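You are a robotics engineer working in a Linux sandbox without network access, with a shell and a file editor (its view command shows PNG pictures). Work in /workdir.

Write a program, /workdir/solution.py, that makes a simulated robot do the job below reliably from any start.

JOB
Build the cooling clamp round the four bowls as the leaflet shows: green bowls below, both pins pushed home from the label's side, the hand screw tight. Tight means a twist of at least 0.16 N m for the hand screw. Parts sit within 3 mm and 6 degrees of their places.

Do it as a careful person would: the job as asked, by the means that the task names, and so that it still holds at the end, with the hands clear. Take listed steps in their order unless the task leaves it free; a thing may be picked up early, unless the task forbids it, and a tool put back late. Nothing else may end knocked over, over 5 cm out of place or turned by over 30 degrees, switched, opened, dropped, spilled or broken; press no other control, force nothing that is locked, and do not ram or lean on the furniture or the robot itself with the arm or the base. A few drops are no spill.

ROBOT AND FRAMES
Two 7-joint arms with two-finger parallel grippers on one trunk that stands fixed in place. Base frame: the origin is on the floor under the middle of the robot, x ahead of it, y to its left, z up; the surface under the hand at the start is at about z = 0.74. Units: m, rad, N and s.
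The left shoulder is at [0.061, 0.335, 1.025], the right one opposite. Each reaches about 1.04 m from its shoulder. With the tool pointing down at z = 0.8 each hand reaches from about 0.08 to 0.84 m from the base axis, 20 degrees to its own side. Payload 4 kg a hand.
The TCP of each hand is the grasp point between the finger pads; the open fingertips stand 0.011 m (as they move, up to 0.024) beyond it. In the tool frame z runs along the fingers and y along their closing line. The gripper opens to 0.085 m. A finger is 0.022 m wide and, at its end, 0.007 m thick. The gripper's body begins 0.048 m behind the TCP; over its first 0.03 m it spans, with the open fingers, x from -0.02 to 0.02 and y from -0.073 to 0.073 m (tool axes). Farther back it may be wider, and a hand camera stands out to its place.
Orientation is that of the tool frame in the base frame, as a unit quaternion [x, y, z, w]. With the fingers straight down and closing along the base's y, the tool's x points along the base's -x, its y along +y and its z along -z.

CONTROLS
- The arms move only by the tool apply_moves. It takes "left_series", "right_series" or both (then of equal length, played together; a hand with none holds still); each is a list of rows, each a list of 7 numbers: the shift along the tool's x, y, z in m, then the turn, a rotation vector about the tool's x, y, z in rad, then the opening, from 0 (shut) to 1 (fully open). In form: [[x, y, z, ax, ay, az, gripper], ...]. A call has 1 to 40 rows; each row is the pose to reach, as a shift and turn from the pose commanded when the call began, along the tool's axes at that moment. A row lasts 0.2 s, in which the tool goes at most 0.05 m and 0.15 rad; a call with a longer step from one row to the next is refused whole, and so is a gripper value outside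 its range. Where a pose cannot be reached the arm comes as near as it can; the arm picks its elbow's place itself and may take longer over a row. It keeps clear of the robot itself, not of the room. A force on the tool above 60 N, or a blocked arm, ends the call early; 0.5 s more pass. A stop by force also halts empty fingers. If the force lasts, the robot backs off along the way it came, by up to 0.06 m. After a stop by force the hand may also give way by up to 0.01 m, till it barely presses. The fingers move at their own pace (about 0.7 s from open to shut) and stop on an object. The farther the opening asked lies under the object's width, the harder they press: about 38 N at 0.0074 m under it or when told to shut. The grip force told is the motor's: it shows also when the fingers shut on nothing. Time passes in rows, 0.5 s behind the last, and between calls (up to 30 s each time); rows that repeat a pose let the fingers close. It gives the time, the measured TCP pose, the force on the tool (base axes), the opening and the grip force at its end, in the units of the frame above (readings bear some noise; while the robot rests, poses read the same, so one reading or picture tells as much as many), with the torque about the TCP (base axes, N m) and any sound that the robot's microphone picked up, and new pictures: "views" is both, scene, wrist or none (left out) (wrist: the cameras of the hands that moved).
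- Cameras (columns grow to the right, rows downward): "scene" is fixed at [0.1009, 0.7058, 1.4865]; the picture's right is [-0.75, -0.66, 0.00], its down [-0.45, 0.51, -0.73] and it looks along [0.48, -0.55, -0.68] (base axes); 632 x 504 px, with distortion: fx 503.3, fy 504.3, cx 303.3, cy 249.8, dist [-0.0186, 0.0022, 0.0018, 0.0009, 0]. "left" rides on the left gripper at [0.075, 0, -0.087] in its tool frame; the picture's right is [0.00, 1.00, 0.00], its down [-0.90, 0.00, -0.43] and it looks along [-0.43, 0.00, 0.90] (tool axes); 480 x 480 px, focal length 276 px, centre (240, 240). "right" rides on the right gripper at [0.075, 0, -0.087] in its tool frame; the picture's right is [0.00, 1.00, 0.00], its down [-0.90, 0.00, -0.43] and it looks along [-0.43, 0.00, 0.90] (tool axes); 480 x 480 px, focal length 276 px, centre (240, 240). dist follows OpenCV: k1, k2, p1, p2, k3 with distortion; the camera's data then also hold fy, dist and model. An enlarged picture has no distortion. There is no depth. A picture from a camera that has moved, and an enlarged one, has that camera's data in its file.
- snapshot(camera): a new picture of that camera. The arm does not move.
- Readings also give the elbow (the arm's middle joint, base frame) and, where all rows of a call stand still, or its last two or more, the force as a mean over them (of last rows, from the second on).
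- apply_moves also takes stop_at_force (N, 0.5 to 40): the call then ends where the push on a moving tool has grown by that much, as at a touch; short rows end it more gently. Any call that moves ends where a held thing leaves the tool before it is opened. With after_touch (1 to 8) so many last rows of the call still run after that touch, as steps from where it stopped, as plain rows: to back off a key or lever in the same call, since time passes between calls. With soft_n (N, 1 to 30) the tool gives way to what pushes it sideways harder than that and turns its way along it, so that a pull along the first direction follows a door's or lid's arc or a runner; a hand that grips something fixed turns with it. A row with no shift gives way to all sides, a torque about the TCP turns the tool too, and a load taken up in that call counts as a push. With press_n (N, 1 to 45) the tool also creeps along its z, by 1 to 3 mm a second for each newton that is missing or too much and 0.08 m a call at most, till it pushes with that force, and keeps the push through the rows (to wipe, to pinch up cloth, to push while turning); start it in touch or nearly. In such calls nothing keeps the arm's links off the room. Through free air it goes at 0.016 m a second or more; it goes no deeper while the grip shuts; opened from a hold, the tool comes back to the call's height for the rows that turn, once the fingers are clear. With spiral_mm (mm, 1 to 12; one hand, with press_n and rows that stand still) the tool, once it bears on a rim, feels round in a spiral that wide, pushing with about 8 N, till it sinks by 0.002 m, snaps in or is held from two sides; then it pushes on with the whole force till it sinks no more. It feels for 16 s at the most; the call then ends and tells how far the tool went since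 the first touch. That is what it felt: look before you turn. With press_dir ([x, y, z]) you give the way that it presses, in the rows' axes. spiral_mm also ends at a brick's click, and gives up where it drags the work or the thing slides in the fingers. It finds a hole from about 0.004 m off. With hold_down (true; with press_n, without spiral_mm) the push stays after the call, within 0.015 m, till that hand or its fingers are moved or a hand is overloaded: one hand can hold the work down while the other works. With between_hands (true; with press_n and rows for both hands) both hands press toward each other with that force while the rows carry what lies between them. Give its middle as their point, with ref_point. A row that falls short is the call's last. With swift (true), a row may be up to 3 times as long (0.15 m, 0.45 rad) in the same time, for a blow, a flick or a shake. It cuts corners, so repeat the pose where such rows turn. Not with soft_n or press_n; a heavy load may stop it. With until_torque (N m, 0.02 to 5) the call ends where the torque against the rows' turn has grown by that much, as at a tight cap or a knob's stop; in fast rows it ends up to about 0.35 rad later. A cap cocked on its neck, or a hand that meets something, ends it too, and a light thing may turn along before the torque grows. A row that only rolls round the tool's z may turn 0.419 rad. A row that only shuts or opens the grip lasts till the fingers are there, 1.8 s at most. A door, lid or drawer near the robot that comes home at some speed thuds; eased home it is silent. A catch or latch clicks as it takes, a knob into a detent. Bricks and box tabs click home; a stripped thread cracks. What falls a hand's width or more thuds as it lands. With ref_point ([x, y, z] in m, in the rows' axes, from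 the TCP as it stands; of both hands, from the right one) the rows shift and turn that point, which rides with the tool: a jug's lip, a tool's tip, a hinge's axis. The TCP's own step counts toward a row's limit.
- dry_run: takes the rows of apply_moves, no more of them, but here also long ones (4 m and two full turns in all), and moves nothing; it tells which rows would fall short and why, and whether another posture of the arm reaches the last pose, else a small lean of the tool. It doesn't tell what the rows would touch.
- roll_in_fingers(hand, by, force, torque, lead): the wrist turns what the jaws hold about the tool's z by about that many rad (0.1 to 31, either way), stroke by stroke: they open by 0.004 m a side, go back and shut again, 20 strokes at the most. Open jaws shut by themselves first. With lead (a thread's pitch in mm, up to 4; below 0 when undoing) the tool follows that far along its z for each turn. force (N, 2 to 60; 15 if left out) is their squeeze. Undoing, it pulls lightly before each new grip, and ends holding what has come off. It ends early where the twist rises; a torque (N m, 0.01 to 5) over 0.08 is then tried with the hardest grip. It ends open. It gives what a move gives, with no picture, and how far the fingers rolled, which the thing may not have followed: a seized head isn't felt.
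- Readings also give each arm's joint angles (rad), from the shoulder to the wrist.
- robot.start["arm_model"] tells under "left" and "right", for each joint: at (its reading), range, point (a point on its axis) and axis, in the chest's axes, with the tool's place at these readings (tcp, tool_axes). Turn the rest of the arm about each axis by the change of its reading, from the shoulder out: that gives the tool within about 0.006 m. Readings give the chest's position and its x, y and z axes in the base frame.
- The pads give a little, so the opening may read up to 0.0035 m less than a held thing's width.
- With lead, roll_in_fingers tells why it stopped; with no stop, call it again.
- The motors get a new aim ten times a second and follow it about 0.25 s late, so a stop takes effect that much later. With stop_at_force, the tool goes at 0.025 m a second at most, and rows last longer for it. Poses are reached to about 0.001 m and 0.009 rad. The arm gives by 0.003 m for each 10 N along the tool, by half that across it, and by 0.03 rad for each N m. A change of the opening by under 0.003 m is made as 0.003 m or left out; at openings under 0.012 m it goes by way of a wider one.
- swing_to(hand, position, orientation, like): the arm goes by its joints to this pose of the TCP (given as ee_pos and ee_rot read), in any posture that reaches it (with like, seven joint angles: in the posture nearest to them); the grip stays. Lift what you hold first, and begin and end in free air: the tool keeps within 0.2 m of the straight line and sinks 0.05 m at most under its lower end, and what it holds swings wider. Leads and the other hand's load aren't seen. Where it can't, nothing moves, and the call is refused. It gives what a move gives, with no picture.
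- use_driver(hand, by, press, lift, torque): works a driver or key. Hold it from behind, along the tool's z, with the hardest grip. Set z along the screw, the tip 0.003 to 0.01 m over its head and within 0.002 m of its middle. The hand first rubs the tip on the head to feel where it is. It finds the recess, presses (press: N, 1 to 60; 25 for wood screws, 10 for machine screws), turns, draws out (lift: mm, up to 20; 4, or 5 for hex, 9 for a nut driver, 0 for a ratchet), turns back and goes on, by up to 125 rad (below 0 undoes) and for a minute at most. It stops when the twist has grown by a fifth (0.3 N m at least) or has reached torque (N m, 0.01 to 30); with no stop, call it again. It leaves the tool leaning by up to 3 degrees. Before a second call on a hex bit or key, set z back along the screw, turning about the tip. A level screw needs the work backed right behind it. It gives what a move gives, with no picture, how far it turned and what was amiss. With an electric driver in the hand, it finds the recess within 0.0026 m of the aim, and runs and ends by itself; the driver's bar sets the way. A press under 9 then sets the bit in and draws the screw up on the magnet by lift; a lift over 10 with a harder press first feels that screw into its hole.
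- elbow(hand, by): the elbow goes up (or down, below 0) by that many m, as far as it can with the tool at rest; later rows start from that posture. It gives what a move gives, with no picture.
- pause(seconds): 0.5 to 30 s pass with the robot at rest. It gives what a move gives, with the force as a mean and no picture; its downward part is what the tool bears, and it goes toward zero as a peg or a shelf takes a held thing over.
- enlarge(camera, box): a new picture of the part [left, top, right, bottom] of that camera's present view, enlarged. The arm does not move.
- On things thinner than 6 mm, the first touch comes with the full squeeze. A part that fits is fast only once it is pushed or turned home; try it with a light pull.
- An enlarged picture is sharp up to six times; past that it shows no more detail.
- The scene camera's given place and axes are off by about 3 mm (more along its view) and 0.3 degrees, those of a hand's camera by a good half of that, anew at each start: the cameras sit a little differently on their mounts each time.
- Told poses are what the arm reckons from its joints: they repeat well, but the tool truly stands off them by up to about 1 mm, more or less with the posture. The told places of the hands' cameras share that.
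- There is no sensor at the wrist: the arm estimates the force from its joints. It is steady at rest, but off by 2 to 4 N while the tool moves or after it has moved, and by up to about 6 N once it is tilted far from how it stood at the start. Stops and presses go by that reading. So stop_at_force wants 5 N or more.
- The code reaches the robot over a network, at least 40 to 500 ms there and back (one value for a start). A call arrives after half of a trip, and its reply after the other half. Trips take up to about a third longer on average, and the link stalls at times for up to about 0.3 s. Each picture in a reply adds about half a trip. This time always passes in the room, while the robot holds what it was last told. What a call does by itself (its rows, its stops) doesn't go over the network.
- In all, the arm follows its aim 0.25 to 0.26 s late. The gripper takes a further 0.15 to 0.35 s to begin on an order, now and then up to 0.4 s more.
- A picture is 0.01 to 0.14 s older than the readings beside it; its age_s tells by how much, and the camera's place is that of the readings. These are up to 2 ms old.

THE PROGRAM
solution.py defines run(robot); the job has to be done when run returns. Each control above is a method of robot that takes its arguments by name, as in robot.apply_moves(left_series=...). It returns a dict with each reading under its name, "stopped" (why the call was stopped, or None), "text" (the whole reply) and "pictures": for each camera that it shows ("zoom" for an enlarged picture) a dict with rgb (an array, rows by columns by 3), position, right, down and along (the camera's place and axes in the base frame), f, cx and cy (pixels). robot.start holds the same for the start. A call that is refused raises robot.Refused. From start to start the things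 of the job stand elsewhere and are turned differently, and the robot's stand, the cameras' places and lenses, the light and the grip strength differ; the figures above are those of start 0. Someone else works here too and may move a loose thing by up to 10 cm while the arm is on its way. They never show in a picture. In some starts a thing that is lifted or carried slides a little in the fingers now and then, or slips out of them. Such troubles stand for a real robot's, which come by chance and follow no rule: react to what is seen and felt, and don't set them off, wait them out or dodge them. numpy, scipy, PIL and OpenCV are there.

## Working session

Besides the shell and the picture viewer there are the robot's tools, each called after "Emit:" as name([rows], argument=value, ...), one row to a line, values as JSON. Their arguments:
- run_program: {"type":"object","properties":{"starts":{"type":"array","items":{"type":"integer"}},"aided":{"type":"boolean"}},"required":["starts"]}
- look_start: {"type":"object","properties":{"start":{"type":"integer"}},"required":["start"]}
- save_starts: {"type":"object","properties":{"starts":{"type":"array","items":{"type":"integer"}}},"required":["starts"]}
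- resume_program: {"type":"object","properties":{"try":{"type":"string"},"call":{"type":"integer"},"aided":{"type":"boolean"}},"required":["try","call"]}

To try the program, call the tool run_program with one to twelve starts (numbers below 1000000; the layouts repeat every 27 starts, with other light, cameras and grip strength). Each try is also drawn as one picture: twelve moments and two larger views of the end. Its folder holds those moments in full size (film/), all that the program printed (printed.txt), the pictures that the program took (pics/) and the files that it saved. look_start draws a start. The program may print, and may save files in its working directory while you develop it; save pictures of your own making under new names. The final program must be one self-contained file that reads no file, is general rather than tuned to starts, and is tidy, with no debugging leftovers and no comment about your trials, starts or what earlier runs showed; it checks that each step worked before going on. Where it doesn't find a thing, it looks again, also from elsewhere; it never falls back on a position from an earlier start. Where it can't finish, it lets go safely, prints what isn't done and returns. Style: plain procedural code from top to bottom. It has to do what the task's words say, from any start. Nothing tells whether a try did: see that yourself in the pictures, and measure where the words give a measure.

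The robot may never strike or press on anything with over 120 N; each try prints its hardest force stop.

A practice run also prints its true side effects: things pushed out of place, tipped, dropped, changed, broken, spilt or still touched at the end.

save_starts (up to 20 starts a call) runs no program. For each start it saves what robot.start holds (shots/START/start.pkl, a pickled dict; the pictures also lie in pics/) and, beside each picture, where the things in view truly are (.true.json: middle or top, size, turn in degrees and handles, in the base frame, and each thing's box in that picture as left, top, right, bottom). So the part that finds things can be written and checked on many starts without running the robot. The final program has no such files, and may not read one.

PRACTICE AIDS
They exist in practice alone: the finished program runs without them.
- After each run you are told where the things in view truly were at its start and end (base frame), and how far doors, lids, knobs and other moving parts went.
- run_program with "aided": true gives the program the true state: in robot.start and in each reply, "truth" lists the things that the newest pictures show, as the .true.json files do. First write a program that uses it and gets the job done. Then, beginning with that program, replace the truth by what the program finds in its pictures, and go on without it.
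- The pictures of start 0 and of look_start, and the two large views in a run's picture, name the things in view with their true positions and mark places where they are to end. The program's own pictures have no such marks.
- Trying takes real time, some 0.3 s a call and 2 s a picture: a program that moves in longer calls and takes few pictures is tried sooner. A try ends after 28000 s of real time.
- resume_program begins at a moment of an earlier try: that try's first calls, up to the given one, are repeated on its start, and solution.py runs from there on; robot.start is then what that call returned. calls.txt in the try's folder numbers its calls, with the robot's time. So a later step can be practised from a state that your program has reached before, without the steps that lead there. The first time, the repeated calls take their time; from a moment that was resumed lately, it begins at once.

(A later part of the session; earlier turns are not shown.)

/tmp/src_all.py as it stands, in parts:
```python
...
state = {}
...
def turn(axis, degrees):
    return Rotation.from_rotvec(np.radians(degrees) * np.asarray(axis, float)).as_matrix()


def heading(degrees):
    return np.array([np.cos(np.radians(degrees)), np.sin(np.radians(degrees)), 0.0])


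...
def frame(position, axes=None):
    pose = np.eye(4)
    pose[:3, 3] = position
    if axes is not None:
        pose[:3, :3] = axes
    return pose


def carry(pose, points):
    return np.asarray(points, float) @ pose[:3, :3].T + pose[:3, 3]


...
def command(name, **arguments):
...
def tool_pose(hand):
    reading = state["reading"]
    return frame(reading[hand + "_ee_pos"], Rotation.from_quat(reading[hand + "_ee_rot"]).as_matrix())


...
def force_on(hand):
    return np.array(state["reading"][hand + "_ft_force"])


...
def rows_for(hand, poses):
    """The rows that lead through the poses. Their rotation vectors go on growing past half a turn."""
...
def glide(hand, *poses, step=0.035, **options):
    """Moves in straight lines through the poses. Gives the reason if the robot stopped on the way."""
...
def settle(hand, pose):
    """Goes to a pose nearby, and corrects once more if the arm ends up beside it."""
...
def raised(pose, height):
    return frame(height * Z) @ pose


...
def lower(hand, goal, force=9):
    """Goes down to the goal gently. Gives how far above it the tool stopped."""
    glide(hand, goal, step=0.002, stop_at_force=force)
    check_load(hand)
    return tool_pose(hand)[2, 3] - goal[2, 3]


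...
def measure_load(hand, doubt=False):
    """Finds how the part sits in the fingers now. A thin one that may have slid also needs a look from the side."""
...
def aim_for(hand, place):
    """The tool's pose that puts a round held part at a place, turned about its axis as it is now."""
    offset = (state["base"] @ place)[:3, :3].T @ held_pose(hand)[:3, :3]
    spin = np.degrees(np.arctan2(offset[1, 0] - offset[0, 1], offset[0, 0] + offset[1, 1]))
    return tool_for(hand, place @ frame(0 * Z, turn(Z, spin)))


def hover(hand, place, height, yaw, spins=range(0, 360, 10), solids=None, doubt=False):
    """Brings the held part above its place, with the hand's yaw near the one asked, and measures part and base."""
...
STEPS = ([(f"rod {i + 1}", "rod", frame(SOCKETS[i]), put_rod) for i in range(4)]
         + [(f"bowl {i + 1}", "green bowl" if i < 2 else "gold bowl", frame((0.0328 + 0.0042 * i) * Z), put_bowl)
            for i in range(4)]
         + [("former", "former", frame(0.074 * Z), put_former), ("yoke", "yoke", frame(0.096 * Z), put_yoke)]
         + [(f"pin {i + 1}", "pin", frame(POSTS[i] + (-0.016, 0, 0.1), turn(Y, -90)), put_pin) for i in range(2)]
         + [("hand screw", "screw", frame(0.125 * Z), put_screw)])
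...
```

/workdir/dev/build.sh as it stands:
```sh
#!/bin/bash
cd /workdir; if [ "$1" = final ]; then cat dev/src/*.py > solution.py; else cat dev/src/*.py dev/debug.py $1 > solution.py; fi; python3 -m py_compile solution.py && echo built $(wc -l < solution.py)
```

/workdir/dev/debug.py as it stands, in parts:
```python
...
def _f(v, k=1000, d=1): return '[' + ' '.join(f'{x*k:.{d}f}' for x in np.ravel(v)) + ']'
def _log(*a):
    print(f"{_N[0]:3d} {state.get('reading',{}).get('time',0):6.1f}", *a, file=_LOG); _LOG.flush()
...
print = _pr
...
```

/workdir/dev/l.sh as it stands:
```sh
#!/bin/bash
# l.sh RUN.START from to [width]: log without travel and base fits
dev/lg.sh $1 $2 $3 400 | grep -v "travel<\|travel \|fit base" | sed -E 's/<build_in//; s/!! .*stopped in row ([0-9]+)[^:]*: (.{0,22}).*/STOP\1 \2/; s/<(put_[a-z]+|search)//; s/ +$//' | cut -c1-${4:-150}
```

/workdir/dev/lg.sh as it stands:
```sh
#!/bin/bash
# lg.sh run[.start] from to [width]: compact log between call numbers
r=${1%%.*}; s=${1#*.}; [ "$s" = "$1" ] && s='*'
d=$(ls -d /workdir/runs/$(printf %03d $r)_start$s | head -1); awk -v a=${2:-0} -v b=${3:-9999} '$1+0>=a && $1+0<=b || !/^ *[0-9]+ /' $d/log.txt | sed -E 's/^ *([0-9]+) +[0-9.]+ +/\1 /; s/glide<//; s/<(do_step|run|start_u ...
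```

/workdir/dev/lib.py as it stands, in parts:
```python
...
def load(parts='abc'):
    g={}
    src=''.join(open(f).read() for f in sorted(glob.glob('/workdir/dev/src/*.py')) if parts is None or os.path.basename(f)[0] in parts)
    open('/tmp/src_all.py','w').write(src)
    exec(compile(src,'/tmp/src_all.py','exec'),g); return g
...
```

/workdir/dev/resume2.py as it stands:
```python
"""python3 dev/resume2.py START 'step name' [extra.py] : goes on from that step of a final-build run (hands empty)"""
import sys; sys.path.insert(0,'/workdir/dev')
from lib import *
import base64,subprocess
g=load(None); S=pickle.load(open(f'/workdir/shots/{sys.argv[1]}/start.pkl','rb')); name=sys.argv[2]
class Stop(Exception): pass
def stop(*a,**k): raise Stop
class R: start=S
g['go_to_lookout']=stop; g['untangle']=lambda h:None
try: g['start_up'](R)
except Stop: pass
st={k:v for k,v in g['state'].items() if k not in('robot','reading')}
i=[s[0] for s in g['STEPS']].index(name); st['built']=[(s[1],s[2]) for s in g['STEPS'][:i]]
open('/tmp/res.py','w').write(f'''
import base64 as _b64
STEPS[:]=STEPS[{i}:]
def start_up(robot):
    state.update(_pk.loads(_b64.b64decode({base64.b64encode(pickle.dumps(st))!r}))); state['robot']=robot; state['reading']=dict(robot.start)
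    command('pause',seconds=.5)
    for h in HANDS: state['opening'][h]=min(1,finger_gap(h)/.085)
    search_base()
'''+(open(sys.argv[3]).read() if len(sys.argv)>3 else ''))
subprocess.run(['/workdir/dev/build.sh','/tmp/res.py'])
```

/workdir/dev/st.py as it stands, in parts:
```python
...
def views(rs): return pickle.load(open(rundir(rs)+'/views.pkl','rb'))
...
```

```bash
cd /workdir && dev/l.sh 42.270030 25 175 260 | grep -v " fit " | grep -E "squeeze|both|truth|PRINT|===|in place|home |J \[" | cut -c1-200
cat > /tmp/ex_st.py <<'EOF'
def _T(tag=''):
    T = command('snapshot', camera='scene').get('truth') or []
    T = sorted([t for t in T if 'bowl' in t['name'] or 'former' in t['name'] or t['name'] == 'clamp base'], key=lambda t: t['centre'][2])
    _log('   TRUTH', tag, ' | '.join(f"{t['name'][:2]} {_f(t['centre'],1000,0)} y{t['yaw']:.0f} t{t['tilt']}" for t in T))
def _twist(hand, goal, angles, press):
    for a in angles:
        here = tool_pose(hand); c = state['base'][:3, 3]
        poses = [frame(c, turn(Z, a * s)) @ frame(-c) @ here for s in np.linspace(0, 1, 2 + int(abs(a) / 4))[1:]]
        r = command('apply_moves', **{hand + '_series': rows_for(hand, poses + poses[-1:])})
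        _log('torque', _f(r[hand + '_wrist_torque'], 1, 2)); _T(f'twist {a}')
def put_former(hand, place):
    hover(hand, place, 0.05, 0)
    settle(hand, raised(aim_for(hand, place), 0.028))
    measure_load(hand)
    goal = aim_for(hand, place)
    settle(hand, raised(goal, 0.024)); _T('before')
    height = lower(hand, raised(goal, -0.01), 15) - 0.01
    _log('height', height); _T('pressed')
    settle(hand, raised(goal, 0.028))
    measure_load(hand)
    goal = raised(aim_for(hand, place), height)
    settle(hand, raised(goal, 0.005))
    lower(hand, raised(goal, -0.01), 8); _T('pressed again')
    glide(hand, raised(tool_pose(hand), -0.002), step=0.002); _T('deeper')
    _twist(hand, goal, (10, 10, 10, -10, -10, -10, -10, -10, -10, 30), 0)
    raise SystemError('stop')
STEPS[0] = (*STEPS[0][:3], put_former)
EOF
python3 dev/resume2.py 270032 former /tmp/ex_st.py
```

```text
28 R settle<press_home 4 [455.4 286.9 880.7] yaw -4 F [0.7 1 -4.8] gap 0/20
29 R settle<press_home 2 [455.9 285.7 880.1] yaw -4 F [1.4 0.4 -4.8] gap 0/21
31 L squeeze<drive_pin<press_home 4 [578.8 288.3 865.1] yaw 178 F [11 -3.2 -5.5] gap 13.1/0
31 R (both) [493.2 286.6 880] F [-8 -0.9 -4.8] gap 0
32 truth [(' pin', '[545 84 862]', -94, 5), (' pin', '[544 289 861]', -96, 4), ('base', '[549 186 815]', -92, 0)]
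33 L squeeze<drive_pin<press_home 3 [578.8 288.4 865.1] yaw 178 F [11.1 -3.1 -5.7] gap 13.1/0
33 R (both) [493.4 287 880] F [-10.8 -1 -4.6] gap 0
34 truth [(' pin', '[545 84 862]', -94, 5), (' pin', '[544 289 861]', -96, 5), ('base', '[549 186 815]', -92, 0)]
35 L squeeze<drive_pin<press_home 3 [578.8 288.4 865.1] yaw 178 F [11 -3 -5.8] gap 13.1/0
35 R (both) [493.5 286.9 880] F [-12.3 0.8 -4.8] gap 0
36 truth [(' pin', '[545 84 862]', -94, 5), (' pin', '[544 289 861]', -96, 5), ('base', '[549 186 815]', -92, 0)]
37 L squeeze<drive_pin<press_home 3 [578.8 288.4 865.2] yaw 178 F [15.7 -3.6 -7] gap 13.1/0
37 R (both) [493.7 286.8 880] F [-15.5 1.2 -3.5] gap 0
38 truth [(' pin', '[545 84 862]', -94, 5), (' pin', '[544 289 861]', -96, 5), ('base', '[549 186 815]', -92, 0)]
39 L squeeze<drive_pin<press_home 3 [578.8 288.4 865.3] yaw 178 F [15.6 -3.7 -7] gap 13.1/0
39 R (both) [495.9 285.8 879.9] F [-16.5 1.6 -3.2] gap 0
40 truth [(' pin', '[545 84 862]', -94, 5), (' pin', '[546 289 862]', -95, 5), ('base', '[549 186 815]', -92, 0)]
41 L squeeze<drive_pin<press_home 3 [578.7 288.5 865.4] yaw 178 F [20.3 -4.2 -8.6] gap 13.1/0
41 R (both) [498.4 285.2 880.3] F [-17.2 0.5 -2.3] gap 0
42 truth [(' pin', '[545 84 862]', -94, 5), (' pin', '[548 288 862]', -94, 4), ('base', '[549 186 815]', -92, 0)]
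43 L squeeze<drive_pin<press_home 3 [578.4 288.8 865.8] yaw 178 F [18.4 -3.9 -7.3] gap 13.1/1
43 R (both) [501.3 285 880] F [-17 0.8 -1.1] gap 0
44 truth [(' pin', '[545 84 862]', -94, 5), (' pin', '[551 288 862]', -94, 5), ('base', '[549 186 815]', -92, 0)]
45 L squeeze<drive_pin<press_home 3 [578.4 289 866.1] yaw 178 F [19.6 -3.7 -7] gap 13.1/0
45 R (both) [501.4 285.3 880.1] F [-20.6 -1.4 -0.3] gap 0
46 truth [(' pin', '[545 84 862]', -94, 5), (' pin', '[551 288 862]', -95, 5), ('base', '[549 186 815]', -92, 0)]
47 L squeeze<drive_pin<press_home 3 [578.4 289.1 866.2] yaw 178 F [21.5 -3.1 -7.8] gap 13.1/0
47 R (both) [501.6 285.5 880.1] F [-25.8 -3.9 0.6] gap 0
48 truth [(' pin', '[545 84 862]', -94, 5), (' pin', '[551 288 862]', -95, 5), ('base', '[549 186 815]', -92, 0)]
49 L squeeze<drive_pin<press_home 9 [580.3 288.4 864.8] yaw 178 F [-1.2 -1.6 -1] gap 12.8/0
49 R (both) [500.8 285.4 879.8] F [-0.1 2.7 -4.3] gap 0
50 truth [(' pin', '[545 84 862]', -94, 5), (' pin', '[551 288 862]', -95, 5), ('base', '[549 186 815]', -92, 0)]
58 in place True [-17 102.9 101.1]
built 2016
```

Emit:
resume_program(try="036_start270032", call=276, aided=true)

```text
start 270032: the program ran to its end; ended at 612 s after 64 calls; force stops 0; side effects: clamp former is still touched; picture: runs/043_start270032/film.png
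truly, at the start (base frame, m): guide rod middle [0.735, -0.095, 0.789], turned -90.0 degrees; guide rod middle [0.735, -0.15, 0.789], turned -90.0 degrees; guide rod middle [0.735, -0.205, 0.789], turned -90.0 degrees; guide rod middle [0.735, -0.26, 0.789], turned -90.0 degrees; green foil bowl middle [0.735, 0.455, 0.769], turned 4.0 degrees; green foil bowl middle [0.493, 0.313, 0.769], turned 0.0 degrees; gold foil bowl middle [0.702, 0.297, 0.769], turned -90.0 degrees; gold foil bowl middle [0.541, 0.498, 0.769], turned -50.0 degrees; wooden former middle [0.625, -0.17, 0.78], turned -90.0 degrees; yoke bar middle [0.71, 0.08, 0.759], turned -90.0 degrees; locking pin middle [0.519, -0.105, 0.767], turned -90.0 degrees; locking pin middle [0.519, -0.17, 0.767], turned -90.0 degrees; hand screw middle [0.505, -0.25, 0.777], turned 90.0 degrees; clamp base middle [0.545, 0.08, 0.815], turned -90.0 degrees; clamp parts board middle [0.62, 0.08, 0.759], turned -90.0 degrees
truly, at the end (base frame, m): guide rod middle [0.596, 0.029, 0.799], turned -70.0 degrees; guide rod middle [0.596, 0.132, 0.799], turned -99.0 degrees; guide rod middle [0.494, 0.131, 0.799], turned -91.0 degrees; guide rod middle [0.494, 0.029, 0.799], turned -89.0 degrees; green foil bowl middle [0.544, 0.081, 0.784], turned -7.0 degrees; green foil bowl middle [0.544, 0.081, 0.779], turned 68.0 degrees; gold foil bowl middle [0.544, 0.081, 0.789], turned -53.0 degrees; gold foil bowl middle [0.543, 0.081, 0.795], turned -7.0 degrees; wooden former middle [0.546, 0.08, 0.81], turned -90.0 degrees; yoke bar middle [0.71, 0.08, 0.759], turned -90.0 degrees; locking pin middle [0.519, -0.105, 0.767], turned -90.0 degrees; locking pin middle [0.519, -0.17, 0.767], turned -90.0 degrees; hand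 screw middle [0.505, -0.25, 0.777], turned 90.0 degrees; clamp base middle [0.545, 0.08, 0.815], turned -90.0 degrees; clamp parts board middle [0.62, 0.08, 0.759], turned -90.0 degrees; cooling clamp leaflet middle [0.89, 0.08, 0.873], turned -90.0 degrees
Traceback (most recent call last):
  File "solution.py", line 1977, in run
    try: _run(robot)
         ~~~~^^^^^^^
  File "solution.py", line 1884, in run
    if not build_in(kind, place, put):
           ~~~~~~~~^^^^^^^^^^^^^^^^^^
  File "solution.py", line 1965, in _bi
    r = _build_in(kind, place, put)
  File "solution.py", line 1784, in build_in
    put(hand, place)
    ~~~^^^^^^^^^^^^^
  File "solution.py", line 2015, in put_former
    raise SystemError('stop')
SystemError: stop
```

```bash
cd /workdir && grep -v " fit " runs/043_start270032/log.txt | grep -E "TRUTH|torque|height|put_former|_twist" | sed -E 's/ +/ /g' | cut -c1-260 | tail -52
```

```text
 29 568.8 R glide<settle<put_former 3 [545.0 80.1 864.1] yaw 0 F [0.6 -0.4 -0.6] gap 36.1/39 
 31 570.7 R glide<settle<put_former 2 [544.6 80.6 859.3] yaw 0 F [0.5 -1.9 0.3] gap 36.1/39 
 32 572.0 R glide<settle<put_former 2 [545.4 79.6 860.7] yaw 0 F [0.7 -0.6 -0.7] gap 36.1/39 
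 33 572.0 TRUTH before gr [541 79 779] y68 t0 | gr [542 80 785] y-7 t1 | go [542 80 790] y-52 t1 | go [540 79 797] y-7 t2 | cl [545 80 815] y-90 t0 | wo [545 80 832] y-90 t1
 34 577.2 R glide<lower<put_former 19 [545.5 81.5 837.5] yaw 1 F [0.7 -2.2 4.0] gap 36.1/39 !! ["stopped in row 19 (right hand): the force on the tool changed by as much as was asked; the commanded pose now lies on the row's line, as far along as the tool got"
 34 577.2 height 0.0017046659388140293
 35 577.2 TRUTH pressed gr [543 81 779] y68 t0 | gr [543 81 784] y-7 t0 | go [544 81 789] y-52 t1 | go [543 81 794] y-6 t1 | wo [546 82 809] y-89 t1 | cl [545 80 815] y-90 t0
 36 579.3 R glide<settle<put_former 4 [545.3 79.8 861.9] yaw 0 F [0.5 -1.6 -1.5] gap 36.1/39 
 37 580.7 R glide<settle<put_former 2 [545.3 79.7 864.1] yaw 0 F [1.1 -1.2 -1.0] gap 36.1/39 
 39 582.7 R glide<settle<put_former 3 [544.1 80.3 842.5] yaw 0 F [1.2 -2.2 0.9] gap 36.1/39 
 40 584.0 R glide<settle<put_former 2 [545.1 79.3 841.9] yaw 0 F [1.6 -0.8 -1.8] gap 36.1/39 
 41 586.2 R glide<lower<put_former 9 [546.0 80.4 838.3] yaw 0 F [1.5 -1.6 0.2] gap 36.1/38 !! ["stopped in row 7 (right hand): the force on the tool changed by as much as was asked; the commanded pose now lies on the row's line, as far along as the tool got"]
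 42 586.2 TRUTH pressed again gr [544 81 779] y68 t0 | gr [543 82 784] y-7 t0 | go [544 82 790] y-52 t0 | go [543 81 795] y-6 t1 | wo [546 81 810] y-90 t1 | cl [545 80 815] y-90 t0
 43 588.2 R glide<put_former<build_in 3 [544.7 79.9 838.1] yaw 0 F [1.5 -1.0 3.7] gap 36.1/38 
 44 588.2 TRUTH deeper gr [543 81 779] y68 t0 | gr [543 81 784] y-7 t0 | go [543 81 789] y-52 t0 | go [542 81 795] y-6 t1 | wo [545 80 810] y-90 t1 | cl [545 80 815] y-90 t0
 45 590.5 R put_former<build_in<run 4 [545.8 80.0 838.1] yaw 10 F [0.9 -1.8 4.8] gap 36.1/39 
 45 590.5 torque [0.23 0.13 0.14]
 46 590.5 TRUTH twist 10 gr [544 80 779] y78 t0 | gr [544 81 784] y3 t0 | go [544 81 789] y-43 t0 | go [543 80 795] y4 t1 | wo [546 80 810] y-80 t1 | cl [545 80 815] y-90 t0
 47 592.8 R put_former<build_in<run 4 [545.5 79.8 838.0] yaw 20 F [0.1 -1.9 2.7] gap 36.1/39 
 47 592.8 torque [0.31 -0.05 -0.09]
 48 592.8 TRUTH twist 10 gr [544 80 779] y88 t0 | gr [543 80 784] y13 t0 | go [543 80 789] y-33 t0 | go [543 80 795] y13 t1 | wo [546 80 810] y-70 t1 | cl [545 80 815] y-90 t0
 49 595.0 R put_former<build_in<run 4 [545.6 80.0 838.1] yaw 30 F [0.4 -0.9 3.3] gap 36.1/38 
 49 595.0 torque [0.15 0.14 -0.01]
 50 595.0 TRUTH twist 10 gr [544 80 779] y98 t0 | gr [543 80 784] y23 t0 | go [543 80 789] y-23 t0 | go [543 80 795] y23 t1 | wo [546 80 810] y-60 t1 | cl [545 80 815] y-90 t0
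 51 597.1 R put_former<build_in<run 4 [545.7 79.8 838.0] yaw 20 F [0.2 -1.1 3.7] gap 36.1/39 
 51 597.1 torque [0.15 -0.07 0.02]
 52 597.1 TRUTH twist -10 gr [544 80 779] y88 t0 | gr [544 80 784] y13 t0 | go [544 80 789] y-32 t0 | go [543 80 795] y14 t0 | wo [546 80 810] y-70 t0 | cl [545 80 815] y-90 t0
 53 599.2 R put_former<build_in<run 4 [545.5 79.8 838.0] yaw 10 F [0.9 -2.3 3.6] gap 36.1/39 
 53 599.2 torque [0.47 0.27 -0.12]
 54 599.2 TRUTH twist -10 gr [544 80 779] y78 t0 | gr [543 81 784] y3 t0 | go [544 81 789] y-43 t0 | go [543 80 795] y4 t1 | wo [546 80 810] y-80 t1 | cl [545 80 815] y-90 t0
 55 601.4 R put_former<build_in<run 4 [545.4 79.6 838.1] yaw 0 F [1.4 -1.5 4.3] gap 36.1/39 
 55 601.4 torque [0.11 0.14 -0.11]
 56 601.4 TRUTH twist -10 gr [543 80 779] y68 t0 | gr [543 81 784] y-7 t0 | go [543 81 789] y-53 t0 | go [543 81 795] y-6 t1 | wo [545 80 810] y-90 t1 | cl [545 80 815] y-90 t0
 57 603.6 R put_former<build_in<run 4 [545.5 80.0 838.1] yaw -10 F [1.8 -0.6 3.1] gap 36.1/38 
 57 603.6 torque [0.00 0.17 -0.11]
 58 603.6 TRUTH twist -10 gr [543 81 779] y58 t0 | gr [543 81 784] y-17 t0 | go [543 81 789] y-63 t0 | go [543 81 795] y-16 t1 | wo [545 80 810] y-100 t1 | cl [545 80 815] y-90 t0
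 59 605.7 R put_former<build_in<run 4 [545.6 79.8 838.1] yaw -20 F [0.4 -0.2 3.2] gap 36.1/39 
 59 605.7 torque [-0.14 0.04 -0.21]
 60 605.7 TRUTH twist -10 gr [544 81 779] y48 t0 | gr [543 81 784] y-27 t0 | go [544 82 789] y-73 t0 | go [543 82 795] y-26 t1 | wo [545 80 810] y-110 t1 | cl [545 80 815] y-90 t0
 61 608.0 R put_former<build_in<run 4 [545.7 79.7 838.1] yaw -30 F [1.3 -1.2 4.0] gap 36.1/38 
 61 608.0 torque [-0.02 0.28 -0.07]
 62 608.0 TRUTH twist -10 gr [544 82 779] y38 t0 | gr [544 82 784] y-37 t0 | go [544 82 789] y-83 t0 | go [544 82 795] y-36 t1 | wo [546 80 810] y-120 t1 | cl [545 80 815] y-90 t0
 63 611.1 R put_former<build_in<run 9 [546.0 80.2 838.0] yaw -0 F [0.4 -0.8 3.9] gap 36.1/39 
 63 611.1 torque [0.16 -0.01 -0.06]
 64 611.1 TRUTH twist 30 gr [544 81 779] y68 t0 | gr [544 81 784] y-7 t0 | go [544 81 789] y-53 t0 | go [543 81 795] y-7 t0 | wo [546 80 810] y-90 t0 | cl [545 80 815] y-90 t0
 File "solution.py", line 2015, in put_former
```

```bash
cd /workdir && ls runs/036_start270032 | head; ls runs/036_start270032/pics | sed -n '1,200p' | tr '\n' ' ' | cut -c1-1500; echo; cat dev/pc.py; python3 dev/pc.py 36.270032 150 280 | tr '\n' ' '
```

```text
calls.txt
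film
film.png
pics
printed.txt
solution.py
000_left.json 000_left.png 000_right.json 000_right.png 000_scene.json 000_scene.png 004_right.json 004_right.png 006_zoom.json 006_zoom.png 007_zoom.json 007_zoom.png 008_zoom.json 008_zoom.png 009_zoom.json 009_zoom.png 010_zoom.json 010_zoom.png 011_zoom.json 011_zoom.png 013_zoom.json 013_zoom.png 014_zoom.json 014_zoom.png 017_left.json 017_left.png 018_zoom.json 018_zoom.png 019_zoom.json 019_zoom.png 020_zoom.json 020_zoom.png 021_zoom.json 021_zoom.png 022_zoom.json 022_zoom.png 025_left.json 025_left.png 027_right.json 027_right.png 028_zoom.json 028_zoom.png 033_zoom.json 033_zoom.png 035_zoom.json 035_zoom.png 047_right.json 047_right.png 048_zoom.json 048_zoom.png 051_zoom.json 051_zoom.png 061_right.json 061_right.png 062_zoom.json 062_zoom.png 065_right.json 065_right.png 066_zoom.json 066_zoom.png 070_zoom.json 070_zoom.png 072_zoom.json 072_zoom.png 082_right.json 082_right.png 083_zoom.json 083_zoom.png 087_zoom.json 087_zoom.png 097_right.json 097_right.png 098_zoom.json 098_zoom.png 100_right.json 100_right.png 102_zoom.json 102_zoom.png 106_zoom.json 106_zoom.png 108_zoom.json 108_zoom.png 118_right.json 118_right.png 119_zoom.json 119_zoom.png 121_zoom.json 121_zoom.png 130_right.json 130_right.png 131_zoom.json 131_zoom.png 134_right.json 134_right.png 135_zoom.json 135_zoom.png 138_zoom.json 138_zoom.png 141_zoom.json 141_zoom.png 151_right.json 151_right.png 152_zoom.json 152_zoom.png 154_zoom.json 154_zoom.png 163_right.json 163_right.png 165_zoom.jso

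"""python3 dev/pc.py RUN.START from to : picture numbers with their calls"""
import sys,glob,os
r,s=sys.argv[1].split('.'); d=glob.glob(f'/workdir/runs/{int(r):03d}_start{s}')[0]
P=sorted((int(os.path.basename(f).split('_')[0]),os.path.basename(f)[:-4]) for f in glob.glob(d+'/pics/*.png')); P=[p for p in P if p[0]>0]
C=[l.split() for l in open(d+'/calls.txt') if l.split()[-1] in('snapshot','enlarge')]
print(len(P),len(C),[(p[1],c[0]) for p,c in zip(P,C) if int(sys.argv[2])<=p[0]<=int(sys.argv[3])])
147 147 [('151_right', '123'), ('152_zoom', '124'), ('154_zoom', '126'), ('163_right', '134'), ('165_zoom', '135'), ('168_left', '138'), ('169_zoom', '139'), ('173_zoom', '142'), ('175_zoom', '144'), ('186_left', '154'), ('187_zoom', '155'), ('190_zoom', '158'), ('206_left', '172'), ('207_zoom', '173'), ('209_left', '175'), ('210_zoom', '176'), ('214_zoom', '179'), ('216_zoom', '181'), ('226_left', '190'), ('227_zoom', '191'), ('230_zoom', '194'), ('240_left', '203'), ('241_zoom', '204'), ('243_left', '206'), ('244_zoom', '207'), ('247_zoom', '210'), ('249_zoom', '212'), ('259_left', '221'), ('260_zoom', '222'), ('262_zoom', '224'), ('279_left', '239'), ('280_zoom', '240')] 
```

```bash
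cd /workdir && python3 - <<'EOF'
from PIL import Image
import numpy as np
d='runs/036_start270032/pics/'
ims=[]
for n in ('175_zoom','210_zoom','249_zoom','280_zoom'):
    a=np.asarray(Image.open(d+n+'.png').convert('RGB')).astype(float)
    lo,hi=np.percentile(a,(1,99.7)); a=np.clip((a-lo)/(hi-lo),0,1)**0.7
    ims.append(Image.fromarray((a*255).astype('uint8')).resize((640,640),Image.BICUBIC))
M=Image.new('RGB',(1280,1280))
for i,im in enumerate(ims): M.paste(im,(640*(i%2),640*(i//2)))
M.save('/tmp/a.png')
EOF
```

```text
(no output)
```

View /tmp/a.png

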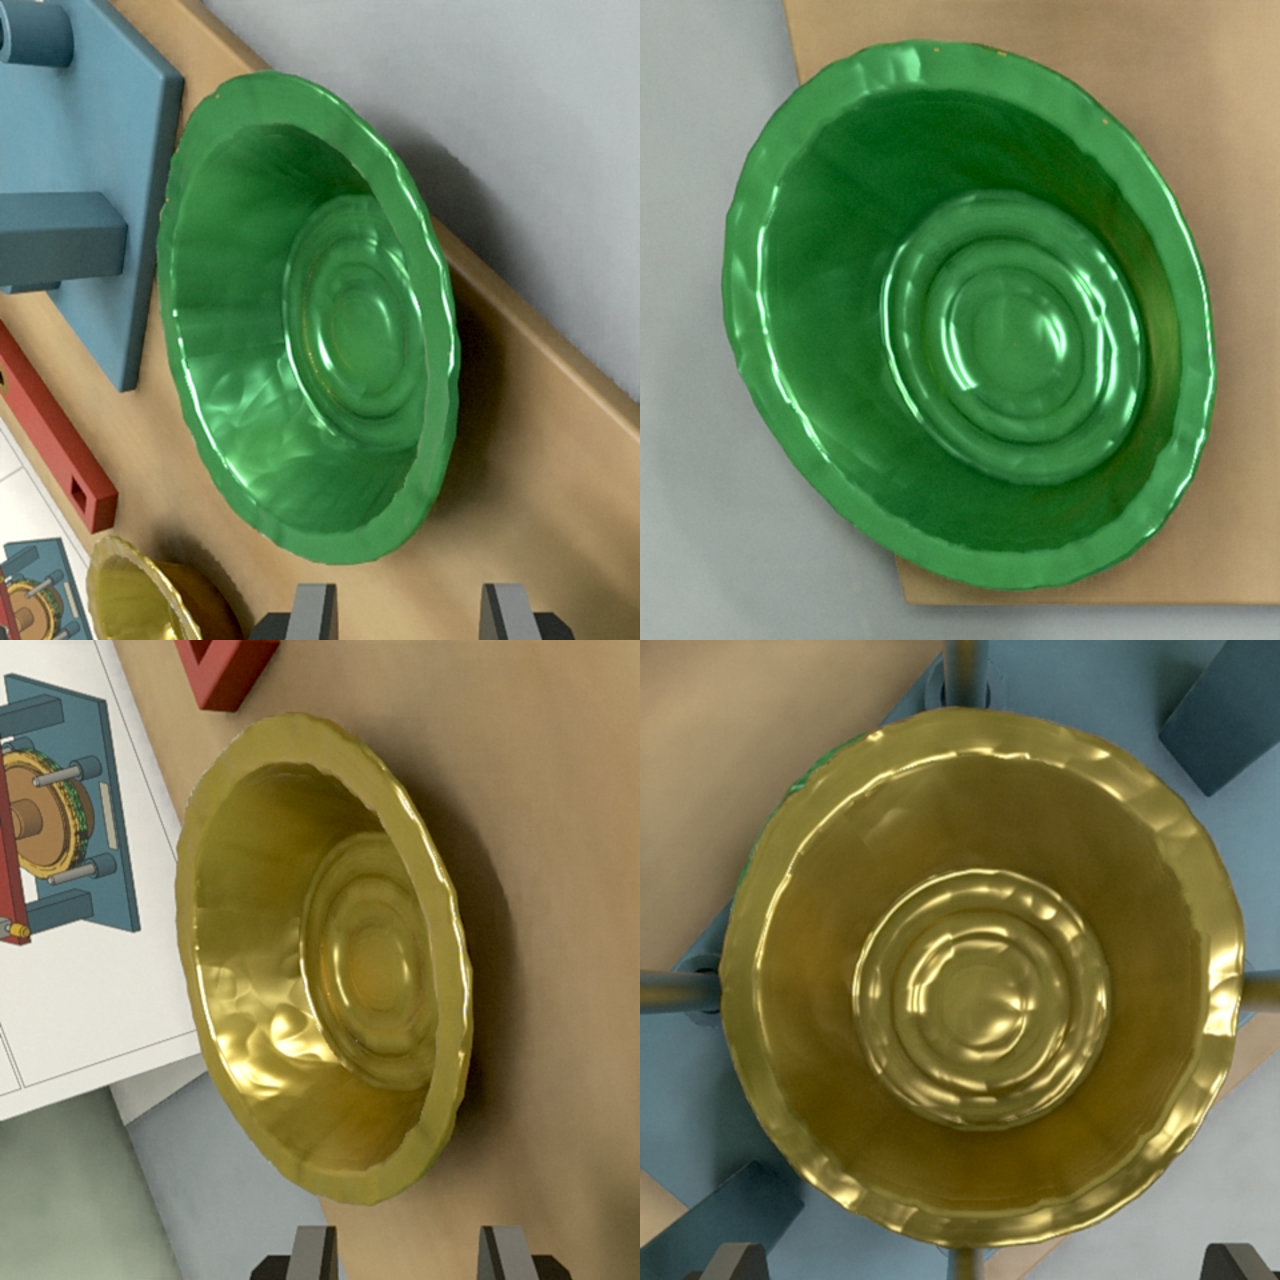

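```bash
cd /workdir && cat > dev/pairs.py <<'EOF'
import glob,pickle,numpy as np
for f in sorted(glob.glob('/workdir/runs/*/views.pkl')):
    try: V=pickle.load(open(f,'rb'))
    except Exception: continue
    rows={}
    for v in V:
        T=v.get('truth') or []
        B=sorted([t for t in T if 'bowl' in t['name']],key=lambda t:t['centre'][2])
        if len(B)==4 and np.ptp([b['centre'][:2] for b in B],axis=0).max()<0.01:
            n=len(v['state']['built']); key='loose' if n<=7 or n==8 and 'put_former' not in v['who'] and 'loose' not in rows else 'end' if n>=9 else None
            if key and (key=='end' or key not in rows): rows[key]=B
    if rows:
        print(f.split('/')[-2].ljust(14),*[f"{k}: d {[int(round((b['yaw']-a['yaw']+15)%30-15)) for a,b in zip(B,B[1:])]} dz {[int(round(1000*(b['centre'][2]-a['centre'][2]))) for a,b in zip(B,B[1:])]} top {int(round(1000*B[3]['centre'][2]))}".ljust(48) for k,B in rows.items()])
EOF
python3 dev/pairs.py
```

```text
019_start1     loose: d [-8, 2, -13] dz [5, 4, 74] top 862      end: d [-5, 0, -10] dz [4, 4, 5] top 792        
019_start2     loose: d [-12, -2, 5] dz [5, 5, 77] top 866      end: d [-10, -2, 2] dz [5, 4, 4] top 792        
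019_start3     loose: d [-7, 8, 5] dz [5, 5, 78] top 867        end: d [-6, 6, 1] dz [4, 4, 5] top 792          
019_start4     loose: d [3, 0, -2] dz [4, 4, 77] top 864        end: d [2, -1, 1] dz [4, 4, 4] top 791          
020_start11    loose: d [9, -11, 9] dz [5, 5, 76] top 865       end: d [4, -3, 3] dz [4, 4, 4] top 791          
020_start3     loose: d [0, 0, 9] dz [4, 4, 79] top 866         end: d [1, 0, 3] dz [4, 4, 4] top 791           
020_start5     loose: d [1, -13, 13] dz [4, 8, 74] top 865      end: d [-1, -8, 14] dz [4, 5, 5] top 793        
020_start6     loose: d [1, 0, -4] dz [4, 4, 76] top 863        end: d [-1, 0, -2] dz [4, 4, 4] top 791         
020_start7     loose: d [4, 6, -5] dz [4, 5, 77] top 865        end: d [2, 3, -1] dz [4, 4, 4] top 791          
020_start8     loose: d [-11, 1, 9] dz [5, 5, 75] top 864       end: d [-5, 0, 3] dz [4, 4, 4] top 791          
020_start9     loose: d [-1, 11, 1] dz [4, 5, 74] top 862       end: d [0, 5, 0] dz [4, 4, 4] top 791           
021_start10    loose: d [-1, 1, -14] dz [4, 4, 77] top 864      end: d [-1, 0, -12] dz [4, 4, 5] top 792        
021_start12    loose: d [0, -1, -6] dz [4, 4, 78] top 865       end: d [-2, -1, -3] dz [4, 4, 4] top 791        
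021_start13    loose: d [0, 13, 0] dz [4, 8, 69] top 860        end: d [0, 10, 1] dz [4, 5, 4] top 792          
021_start14    loose: d [10, -12, -6] dz [5, 7, 75] top 866     end: d [7, -7, -4] dz [4, 5, 4] top 792         
021_start16    loose: d [-1, 8, 4] dz [4, 5, 77] top 865        end: d [0, 3, 0] dz [4, 4, 4] top 791           
021_start17    loose: d [0, 0, -5] dz [4, 4, 80] top 867       
021_start18    loose: d [1, 7, 14] dz [4, 5, 77] top 865        end: d [0, 2, -13] dz [4, 4, 5] top 792         
021_start8     loose: d [0, -1, 6] dz [4, 4, 79] top 866        end: d [0, 1, 1] dz [4, 4, 4] top 791           
023_start12    end: d [-1, -2, -2] dz [4, 4, 4] top 791        
024_start20    loose: d [0, -15, 4] dz [4, 8, 74] top 865       end: d [0, 14, -2] dz [4, 5, 4] top 792         
024_start21    loose: d [5, -3, 12] dz [4, 4, 77] top 864       end: d [4, -1, 6] dz [4, 4, 4] top 791          
024_start22    loose: d [-7, -1, 3] dz [5, 4, 75] top 863       end: d [-5, 0, 0] dz [4, 4, 4] top 791          
024_start24    loose: d [4, -4, 9] dz [4, 4, 77] top 864        end: d [3, -1, 6] dz [4, 4, 4] top 791          
024_start25    loose: d [-2, 13, -3] dz [4, 6, 76] top 865      end: d [0, 8, -3] dz [4, 5, 4] top 792          
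024_start26    loose: d [-3, 2, -6] dz [4, 4, 78] top 865       end: d [-3, 1, 0] dz [4, 4, 4] top 791          
024_start31    loose: d [-1, -1, -5] dz [4, 4, 77] top 864      end: d [0, -1, -3] dz [4, 4, 4] top 791         
024_start35    loose: d [1, -1, 3] dz [4, 4, 80] top 867        end: d [0, 1, 0] dz [4, 4, 4] top 791           
024_start41    loose: d [11, -11, -7] dz [5, 8, 72] top 864     end: d [6, -5, -4] dz [4, 4, 4] top 791         
024_start44    loose: d [0, 7, -12] dz [4, 5, 79] top 867       end: d [1, 3, -5] dz [4, 4, 4] top 791          
028_start108   loose: d [0, 5, -12] dz [4, 4, 78] top 865       end: d [3, 0, -2] dz [4, 4, 4] top 791          
028_start109   loose: d [0, 12, -10] dz [4, 6, 77] top 866      end: d [2, 7, 3] dz [4, 5, 4] top 792           
028_start110   loose: d [8, 1, 6] dz [5, 4, 78] top 866         end: d [5, 2, 3] dz [4, 4, 4] top 791           
028_start111   loose: d [5, 0, -2] dz [4, 4, 78] top 865        end: d [4, 4, 3] dz [4, 4, 4] top 791           
028_start112   loose: d [-2, -1, -2] dz [4, 4, 77] top 864      end: d [2, 4, 2] dz [4, 4, 4] top 791           
028_start113   loose: d [14, -12, 14] dz [6, 7, 74] top 866     end: d [13, -9, -11] dz [5, 5, 5] top 794       
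028_start114   loose: d [0, -1, -2] dz [4, 4, 77] top 864       end: d [1, 1, 1] dz [4, 4, 4] top 791           
028_start115   loose: d [0, 14, -11] dz [4, 8, 73] top 864      end: d [3, 12, -5] dz [4, 5, 4] top 792         
028_start116   loose: d [1, -2, 3] dz [4, 4, 79] top 866        end: d [1, 1, 3] dz [4, 4, 4] top 791           
028_start117   loose: d [-11, 1, 9] dz [5, 5, 74] top 863       end: d [-5, 3, 1] dz [4, 4, 4] top 791          
028_start118   loose: d [0, -2, -12] dz [4, 4, 77] top 864      end: d [3, 3, -7] dz [4, 4, 4] top 791          
028_start119   loose: d [8, 0, -12] dz [5, 4, 76] top 864       end: d [5, 2, 0] dz [4, 4, 4] top 791           
029_start114   end: d [1, 2, 1] dz [4, 4, 4] top 791           
038_start270030 end: d [5, 1, 2] dz [4, 4, 4] top 791           
039_start270030 end: d [5, 2, 1] dz [4, 4, 4] top 791           
040_start270030 end: d [5, 2, 1] dz [4, 4, 4] top 791           
041_start270030 end: d [4, 2, 1] dz [4, 4, 4] top 791           
042_start270030 end: d [4, 2, 1] dz [4, 4, 4] top 791           
043_start270032 loose: d [-15, -15, -15] dz [6, 5, 7] top 797   
```

```bash
cd /workdir && cat > /tmp/ex_head.py <<'EOF'
def _T(tag=''):
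    T = command('snapshot', camera='scene').get('truth') or []
    B = sorted([t for t in T if 'bowl' in t['name']], key=lambda t: t['centre'][2]); F = [t for t in T if 'former' in t['name']]; C = [t for t in T if t['name'] == 'clamp base'][0]
    _log('   TRUTH', tag.ljust(10), 'd', [int(round((b['yaw']-a['yaw']+15)%30-15)) for a,b in zip(B,B[1:])], 'yaw0', B[0]['yaw'], 'z', [int(round(1000*b['centre'][2])) for b in B+F], 'xy', ' '.join(_f(np.subtract(b['centre'], C['centre'])[:2], 1000, 0) for b in B+F), 'tilt', [b['tilt'] for b in B+F], 'base', _f(C['centre'][:2],1000,0), C['yaw'], 'F', _f(force_on('right'),1))
def _begin(hand, place):
    hover(hand, place, 0.05, 0)
    settle(hand, raised(aim_for(hand, place), 0.028))
    measure_load(hand)
    goal = aim_for(hand, place)
    settle(hand, raised(goal, 0.024)); _T('before')
    height = lower(hand, raised(goal, -0.01), 15) - 0.01
    _log('height', height); _T('pressed')
    settle(hand, raised(goal, 0.028))
    measure_load(hand)
    return aim_for(hand, place), height
def _press(hand, goal):
    settle(hand, raised(goal, 0.005))
    height = lower(hand, raised(goal, -0.01), 15) - 0.01
    _log('height', height); _T('pressed')
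def _spiral(hand, goal, up=0.005):
    settle(hand, raised(goal, up))
    radii = np.r_[np.linspace(0.003, 0.007, 6), np.linspace(0.007, 0.0025, 60), 0]
    spiral = [frame(radius * heading(30 * i) + up * Z) @ goal for i, radius in enumerate(radii)]
    for rows in (spiral[:34], spiral[34:]):
        glide(hand, *rows, step=0.005)
    _T('spiral')
def _wobble(hand, goal, lean, up, radius, n=4, step=45):
    c = carry(goal @ state['load'][hand]['pose'], -0.056 * Z)
    k = int(n * 360 / step); ramp = np.minimum(1, np.minimum(np.arange(k + 1), np.arange(k + 1)[::-1]) / 2)
    poses = [frame(c + up * Z + r * radius * heading(step * i), turn(heading(step * i + 90), r * lean)) @ frame(-c) @ goal for i, r in enumerate(ramp)]
    settle(hand, poses[0])
    r = command('apply_moves', **{hand + '_series': rows_for(hand, poses + poses[-1:])})
    _T(f'wob {lean} {up*1000:.0f} {radius*1000:.0f}')
EOF
cat /tmp/ex_head.py - > /tmp/ex_st.py <<'EOF'
def put_former(hand, place):
    goal0, height = _begin(hand, place); goal = raised(goal0, height)
    for k in range(3):
        _spiral(hand, goal); _press(hand, goal0)
    for k in range(3):
        _wobble(hand, goal, 4, 0.002, 0); _press(hand, goal0)
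    raise SystemError('stop')
STEPS[0] = (*STEPS[0][:3], put_former)
EOF
python3 dev/resume2.py 270032 former /tmp/ex_st.py
```

```text
built 2030
```

Emit:
resume_program(try="036_start270032", call=276, aided=true)

```text
start 270032: the program ran to its end; ended at 703 s after 89 calls; force stops 0; side effects: clamp former is still touched; picture: runs/044_start270032/film.png
truly, at the start (base frame, m): guide rod middle [0.735, -0.095, 0.789], turned -90.0 degrees; guide rod middle [0.735, -0.15, 0.789], turned -90.0 degrees; guide rod middle [0.735, -0.205, 0.789], turned -90.0 degrees; guide rod middle [0.735, -0.26, 0.789], turned -90.0 degrees; green foil bowl middle [0.735, 0.455, 0.769], turned 4.0 degrees; green foil bowl middle [0.493, 0.313, 0.769], turned 0.0 degrees; gold foil bowl middle [0.702, 0.297, 0.769], turned -90.0 degrees; gold foil bowl middle [0.541, 0.498, 0.769], turned -50.0 degrees; wooden former middle [0.625, -0.17, 0.78], turned -90.0 degrees; yoke bar middle [0.71, 0.08, 0.759], turned -90.0 degrees; locking pin middle [0.519, -0.105, 0.767], turned -90.0 degrees; locking pin middle [0.519, -0.17, 0.767], turned -90.0 degrees; hand screw middle [0.505, -0.25, 0.777], turned 90.0 degrees; clamp base middle [0.545, 0.08, 0.815], turned -90.0 degrees; clamp parts board middle [0.62, 0.08, 0.759], turned -90.0 degrees
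truly, at the end (base frame, m): guide rod middle [0.596, 0.029, 0.799], turned -70.0 degrees; guide rod middle [0.596, 0.132, 0.799], turned -99.0 degrees; guide rod middle [0.494, 0.132, 0.799], turned -90.0 degrees; guide rod middle [0.494, 0.029, 0.799], turned -89.0 degrees; green foil bowl middle [0.545, 0.081, 0.783], turned 31.0 degrees; green foil bowl middle [0.545, 0.081, 0.778], turned 104.0 degrees; gold foil bowl middle [0.545, 0.081, 0.787], turned -25.0 degrees; gold foil bowl middle [0.546, 0.082, 0.79], turned 36.0 degrees; wooden former middle [0.546, 0.082, 0.806], turned -87.0 degrees; yoke bar middle [0.71, 0.08, 0.759], turned -90.0 degrees; locking pin middle [0.519, -0.105, 0.767], turned -90.0 degrees; locking pin middle [0.519, -0.17, 0.767], turned -90.0 degrees; hand screw middle [0.505, -0.25, 0.777], turned 90.0 degrees; clamp base middle [0.545, 0.08, 0.815], turned -90.0 degrees; clamp parts board middle [0.62, 0.08, 0.759], turned -90.0 degrees; cooling clamp leaflet middle [0.89, 0.08, 0.873], turned -90.0 degrees
Traceback (most recent call last):
  File "solution.py", line 1977, in run
    try: _run(robot)
         ~~~~^^^^^^^
  File "solution.py", line 1884, in run
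    if not build_in(kind, place, put):
           ~~~~~~~~^^^^^^^^^^^^^^^^^^
  File "solution.py", line 1965, in _bi
    r = _build_in(kind, place, put)
  File "solution.py", line 1784, in build_in
    put(hand, place)
    ~~~^^^^^^^^^^^^^
  File "solution.py", line 2029, in put_former
    raise SystemError('stop')
SystemError: stop
```

```bash
cd /workdir && grep -E "TRUTH|height|Error" $(ls -d runs/*_start270032 | tail -1)/log.txt | sed -E 's/ +/ /g' | cut -c1-260
```

```text
 34 572.4 TRUTH before d [-15, -15, -15] yaw0 68.0 z [779, 785, 790, 797, 831] xy [-4 -1] [-3 0] [-3 0] [-5 -1] [0 0] tilt [0, 1, 1, 2, 1] base [545 80] -90.0 F [1.7 -2.5 -1.2]
 35 577.5 height 0.0020131245882252322
 36 577.5 TRUTH pressed d [-15, -15, -15] yaw0 68.0 z [779, 784, 789, 794, 809] xy [0 2] [0 2] [0 2] [-1 2] [2 2] tilt [0, 0, 0, 1, 1] base [545 80] -90.0 F [0.0 -1.0 4.4]
 44 599.9 TRUTH spiral d [-15, -15, -13] yaw0 75.0 z [779, 785, 790, 795, 814] xy [0 1] [0 1] [0 1] [0 1] [0 1] tilt [0, 0, 1, 1, 1] base [545 80] -90.0 F [1.6 -1.2 -1.3]
 46 604.4 height 0.0004006772425020431
 47 604.4 TRUTH pressed d [-15, -15, -13] yaw0 75.0 z [778, 783, 788, 793, 808] xy [1 2] [1 2] [1 2] [1 2] [2 2] tilt [0, 0, 1, 1, 1] base [545 80] -90.0 F [-1.5 -3.9 13.5]
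 52 623.4 TRUTH spiral d [-15, -15, -13] yaw0 89.0 z [779, 785, 790, 796, 815] xy [0 1] [0 0] [0 0] [0 0] [0 1] tilt [0, 1, 1, 1, 1] base [545 80] -90.0 F [2.1 -0.9 -0.6]
 55 629.0 height 0.0003006772425020541
 56 629.0 TRUTH pressed d [-15, 14, -12] yaw0 89.0 z [778, 783, 788, 793, 808] xy [1 1] [1 1] [1 1] [1 1] [2 3] tilt [0, 0, 1, 1, 1] base [545 80] -90.0 F [0.1 -0.9 11.7]
 61 647.7 TRUTH spiral d [-15, 14, -10] yaw0 105.0 z [779, 785, 790, 795, 814] xy [0 0] [-1 0] [-1 0] [-1 0] [0 1] tilt [0, 0, 1, 1, 1] base [545 80] -90.0 F [1.5 -1.5 -1.2]
 64 653.5 height 0.001800677242502
 65 653.5 TRUTH pressed d [-14, 14, -10] yaw0 104.0 z [779, 784, 789, 794, 809] xy [1 2] [0 2] [0 2] [1 3] [1 3] tilt [0, 0, 1, 0, 0] base [545 80] -90.0 F [1.1 -2.6 2.6]
 69 664.1 TRUTH wob 4 2 0 d [-15, 13, -4] yaw0 105.0 z [779, 785, 790, 794, 812] xy [1 1] [0 0] [1 0] [1 0] [1 1] tilt [0, 1, 1, 1, 1] base [545 80] -90.0 F [1.8 -1.8 -1.7]
 72 669.8 height -0.0006993227574979468
 73 669.8 TRUTH pressed d [-15, 14, -4] yaw0 104.0 z [778, 783, 788, 792, 807] xy [2 1] [2 1] [3 2] [3 2] [2 2] tilt [0, 1, 0, 0, 0] base [545 80] -90.0 F [-1.9 -2.4 12.0]
 77 680.5 TRUTH wob 4 2 0 d [-14, 6, -2] yaw0 103.0 z [779, 785, 789, 793, 810] xy [-1 1] [-1 1] [-1 2] [-1 2] [0 1] tilt [0, 0, 1, 1, 1] base [545 80] -90.0 F [-0.2 -1.6 -1.9]
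 80 686.2 height -0.0018993227574979257
 81 686.2 TRUTH pressed d [-13, 5, -2] yaw0 103.0 z [778, 783, 787, 791, 806] xy [0 3] [0 3] [0 3] [1 4] [1 3] tilt [0, 0, 0, 1, 1] base [545 80] -90.0 F [-1.1 -3.0 11.6]
 85 696.9 TRUTH wob 4 2 0 d [-13, 5, 1] yaw0 103.0 z [779, 784, 789, 793, 812] xy [-1 0] [-1 0] [-1 0] [-1 1] [1 0] tilt [0, 1, 1, 1, 0] base [545 80] -90.0 F [1.1 -0.8 0.2]
 88 702.6 height -0.0017993227574979367
 89 702.6 TRUTH pressed d [-13, 4, 1] yaw0 104.0 z [778, 783, 787, 790, 806] xy [0 1] [0 1] [0 1] [1 2] [1 2] tilt [0, 0, 0, 0, 0] base [545 80] -90.0 F [-0.8 -2.4 9.9]
 raise SystemError('stop')
SystemError: stop
```

```bash
cd /workdir && sed -i 's/def _wobble(hand, goal, lean, up, radius, n=4, step=45):/def _wobble(hand, goal, lean, up, radius, n=4, step=45, **o):/; s/rows_for(hand, poses + poses\[-1:\])})/rows_for(hand, poses + poses[-1:])}, **o)/' /tmp/ex_head.py && cat /tmp/ex_head.py - > /tmp/ex_st.py <<'EOF'
def put_former(hand, place):
    goal0, height = _begin(hand, place); goal = raised(goal0, height)
    settle(hand, raised(goal, 0.005))
    for k in range(5):
        _wobble(hand, goal, 5, 0.001, 0)
    _press(hand, goal0)
    _spiral(hand, raised(goal0, tool_pose(hand)[2,3] - goal0[2,3]))
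    raise SystemError('stop')
STEPS[0] = (*STEPS[0][:3], put_former)
EOF
python3 dev/resume2.py 270032 former /tmp/ex_st.py
```

```text
built 2031
```

Emit:
resume_program(try="036_start270032", call=276, aided=true)

```text
start 270032: the program ran to its end; ended at 660 s after 67 calls; force stops 0; side effects: clamp former is still touched; picture: runs/045_start270032/film.png
truly, at the start (base frame, m): guide rod middle [0.735, -0.095, 0.789], turned -90.0 degrees; guide rod middle [0.735, -0.15, 0.789], turned -90.0 degrees; guide rod middle [0.735, -0.205, 0.789], turned -90.0 degrees; guide rod middle [0.735, -0.26, 0.789], turned -90.0 degrees; green foil bowl middle [0.735, 0.455, 0.769], turned 4.0 degrees; green foil bowl middle [0.493, 0.313, 0.769], turned 0.0 degrees; gold foil bowl middle [0.702, 0.297, 0.769], turned -90.0 degrees; gold foil bowl middle [0.541, 0.498, 0.769], turned -50.0 degrees; wooden former middle [0.625, -0.17, 0.78], turned -90.0 degrees; yoke bar middle [0.71, 0.08, 0.759], turned -90.0 degrees; locking pin middle [0.519, -0.105, 0.767], turned -90.0 degrees; locking pin middle [0.519, -0.17, 0.767], turned -90.0 degrees; hand screw middle [0.505, -0.25, 0.777], turned 90.0 degrees; clamp base middle [0.545, 0.08, 0.815], turned -90.0 degrees; clamp parts board middle [0.62, 0.08, 0.759], turned -90.0 degrees
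truly, at the end (base frame, m): guide rod middle [0.596, 0.029, 0.799], turned -70.0 degrees; guide rod middle [0.596, 0.132, 0.799], turned -99.0 degrees; guide rod middle [0.494, 0.131, 0.799], turned -90.0 degrees; guide rod middle [0.494, 0.029, 0.799], turned -89.0 degrees; green foil bowl middle [0.545, 0.08, 0.784], turned 12.0 degrees; green foil bowl middle [0.545, 0.08, 0.779], turned 83.0 degrees; gold foil bowl middle [0.545, 0.08, 0.788], turned -46.0 degrees; gold foil bowl middle [0.545, 0.08, 0.793], turned -14.0 degrees; wooden former middle [0.545, 0.08, 0.81], turned -90.0 degrees; yoke bar middle [0.71, 0.08, 0.759], turned -90.0 degrees; locking pin middle [0.519, -0.105, 0.767], turned -90.0 degrees; locking pin middle [0.519, -0.17, 0.767], turned -90.0 degrees; hand screw middle [0.505, -0.25, 0.777], turned 90.0 degrees; clamp base middle [0.545, 0.08, 0.815], turned -90.0 degrees; clamp parts board middle [0.62, 0.08, 0.759], turned -90.0 degrees; cooling clamp leaflet middle [0.89, 0.08, 0.873], turned -90.0 degrees
Traceback (most recent call last):
  File "solution.py", line 1977, in run
    try: _run(robot)
         ~~~~^^^^^^^
  File "solution.py", line 1884, in run
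    if not build_in(kind, place, put):
           ~~~~~~~~^^^^^^^^^^^^^^^^^^
  File "solution.py", line 1965, in _bi
    r = _build_in(kind, place, put)
  File "solution.py", line 1784, in build_in
    put(hand, place)
    ~~~^^^^^^^^^^^^^
  File "solution.py", line 2030, in put_former
    raise SystemError('stop')
SystemError: stop
```

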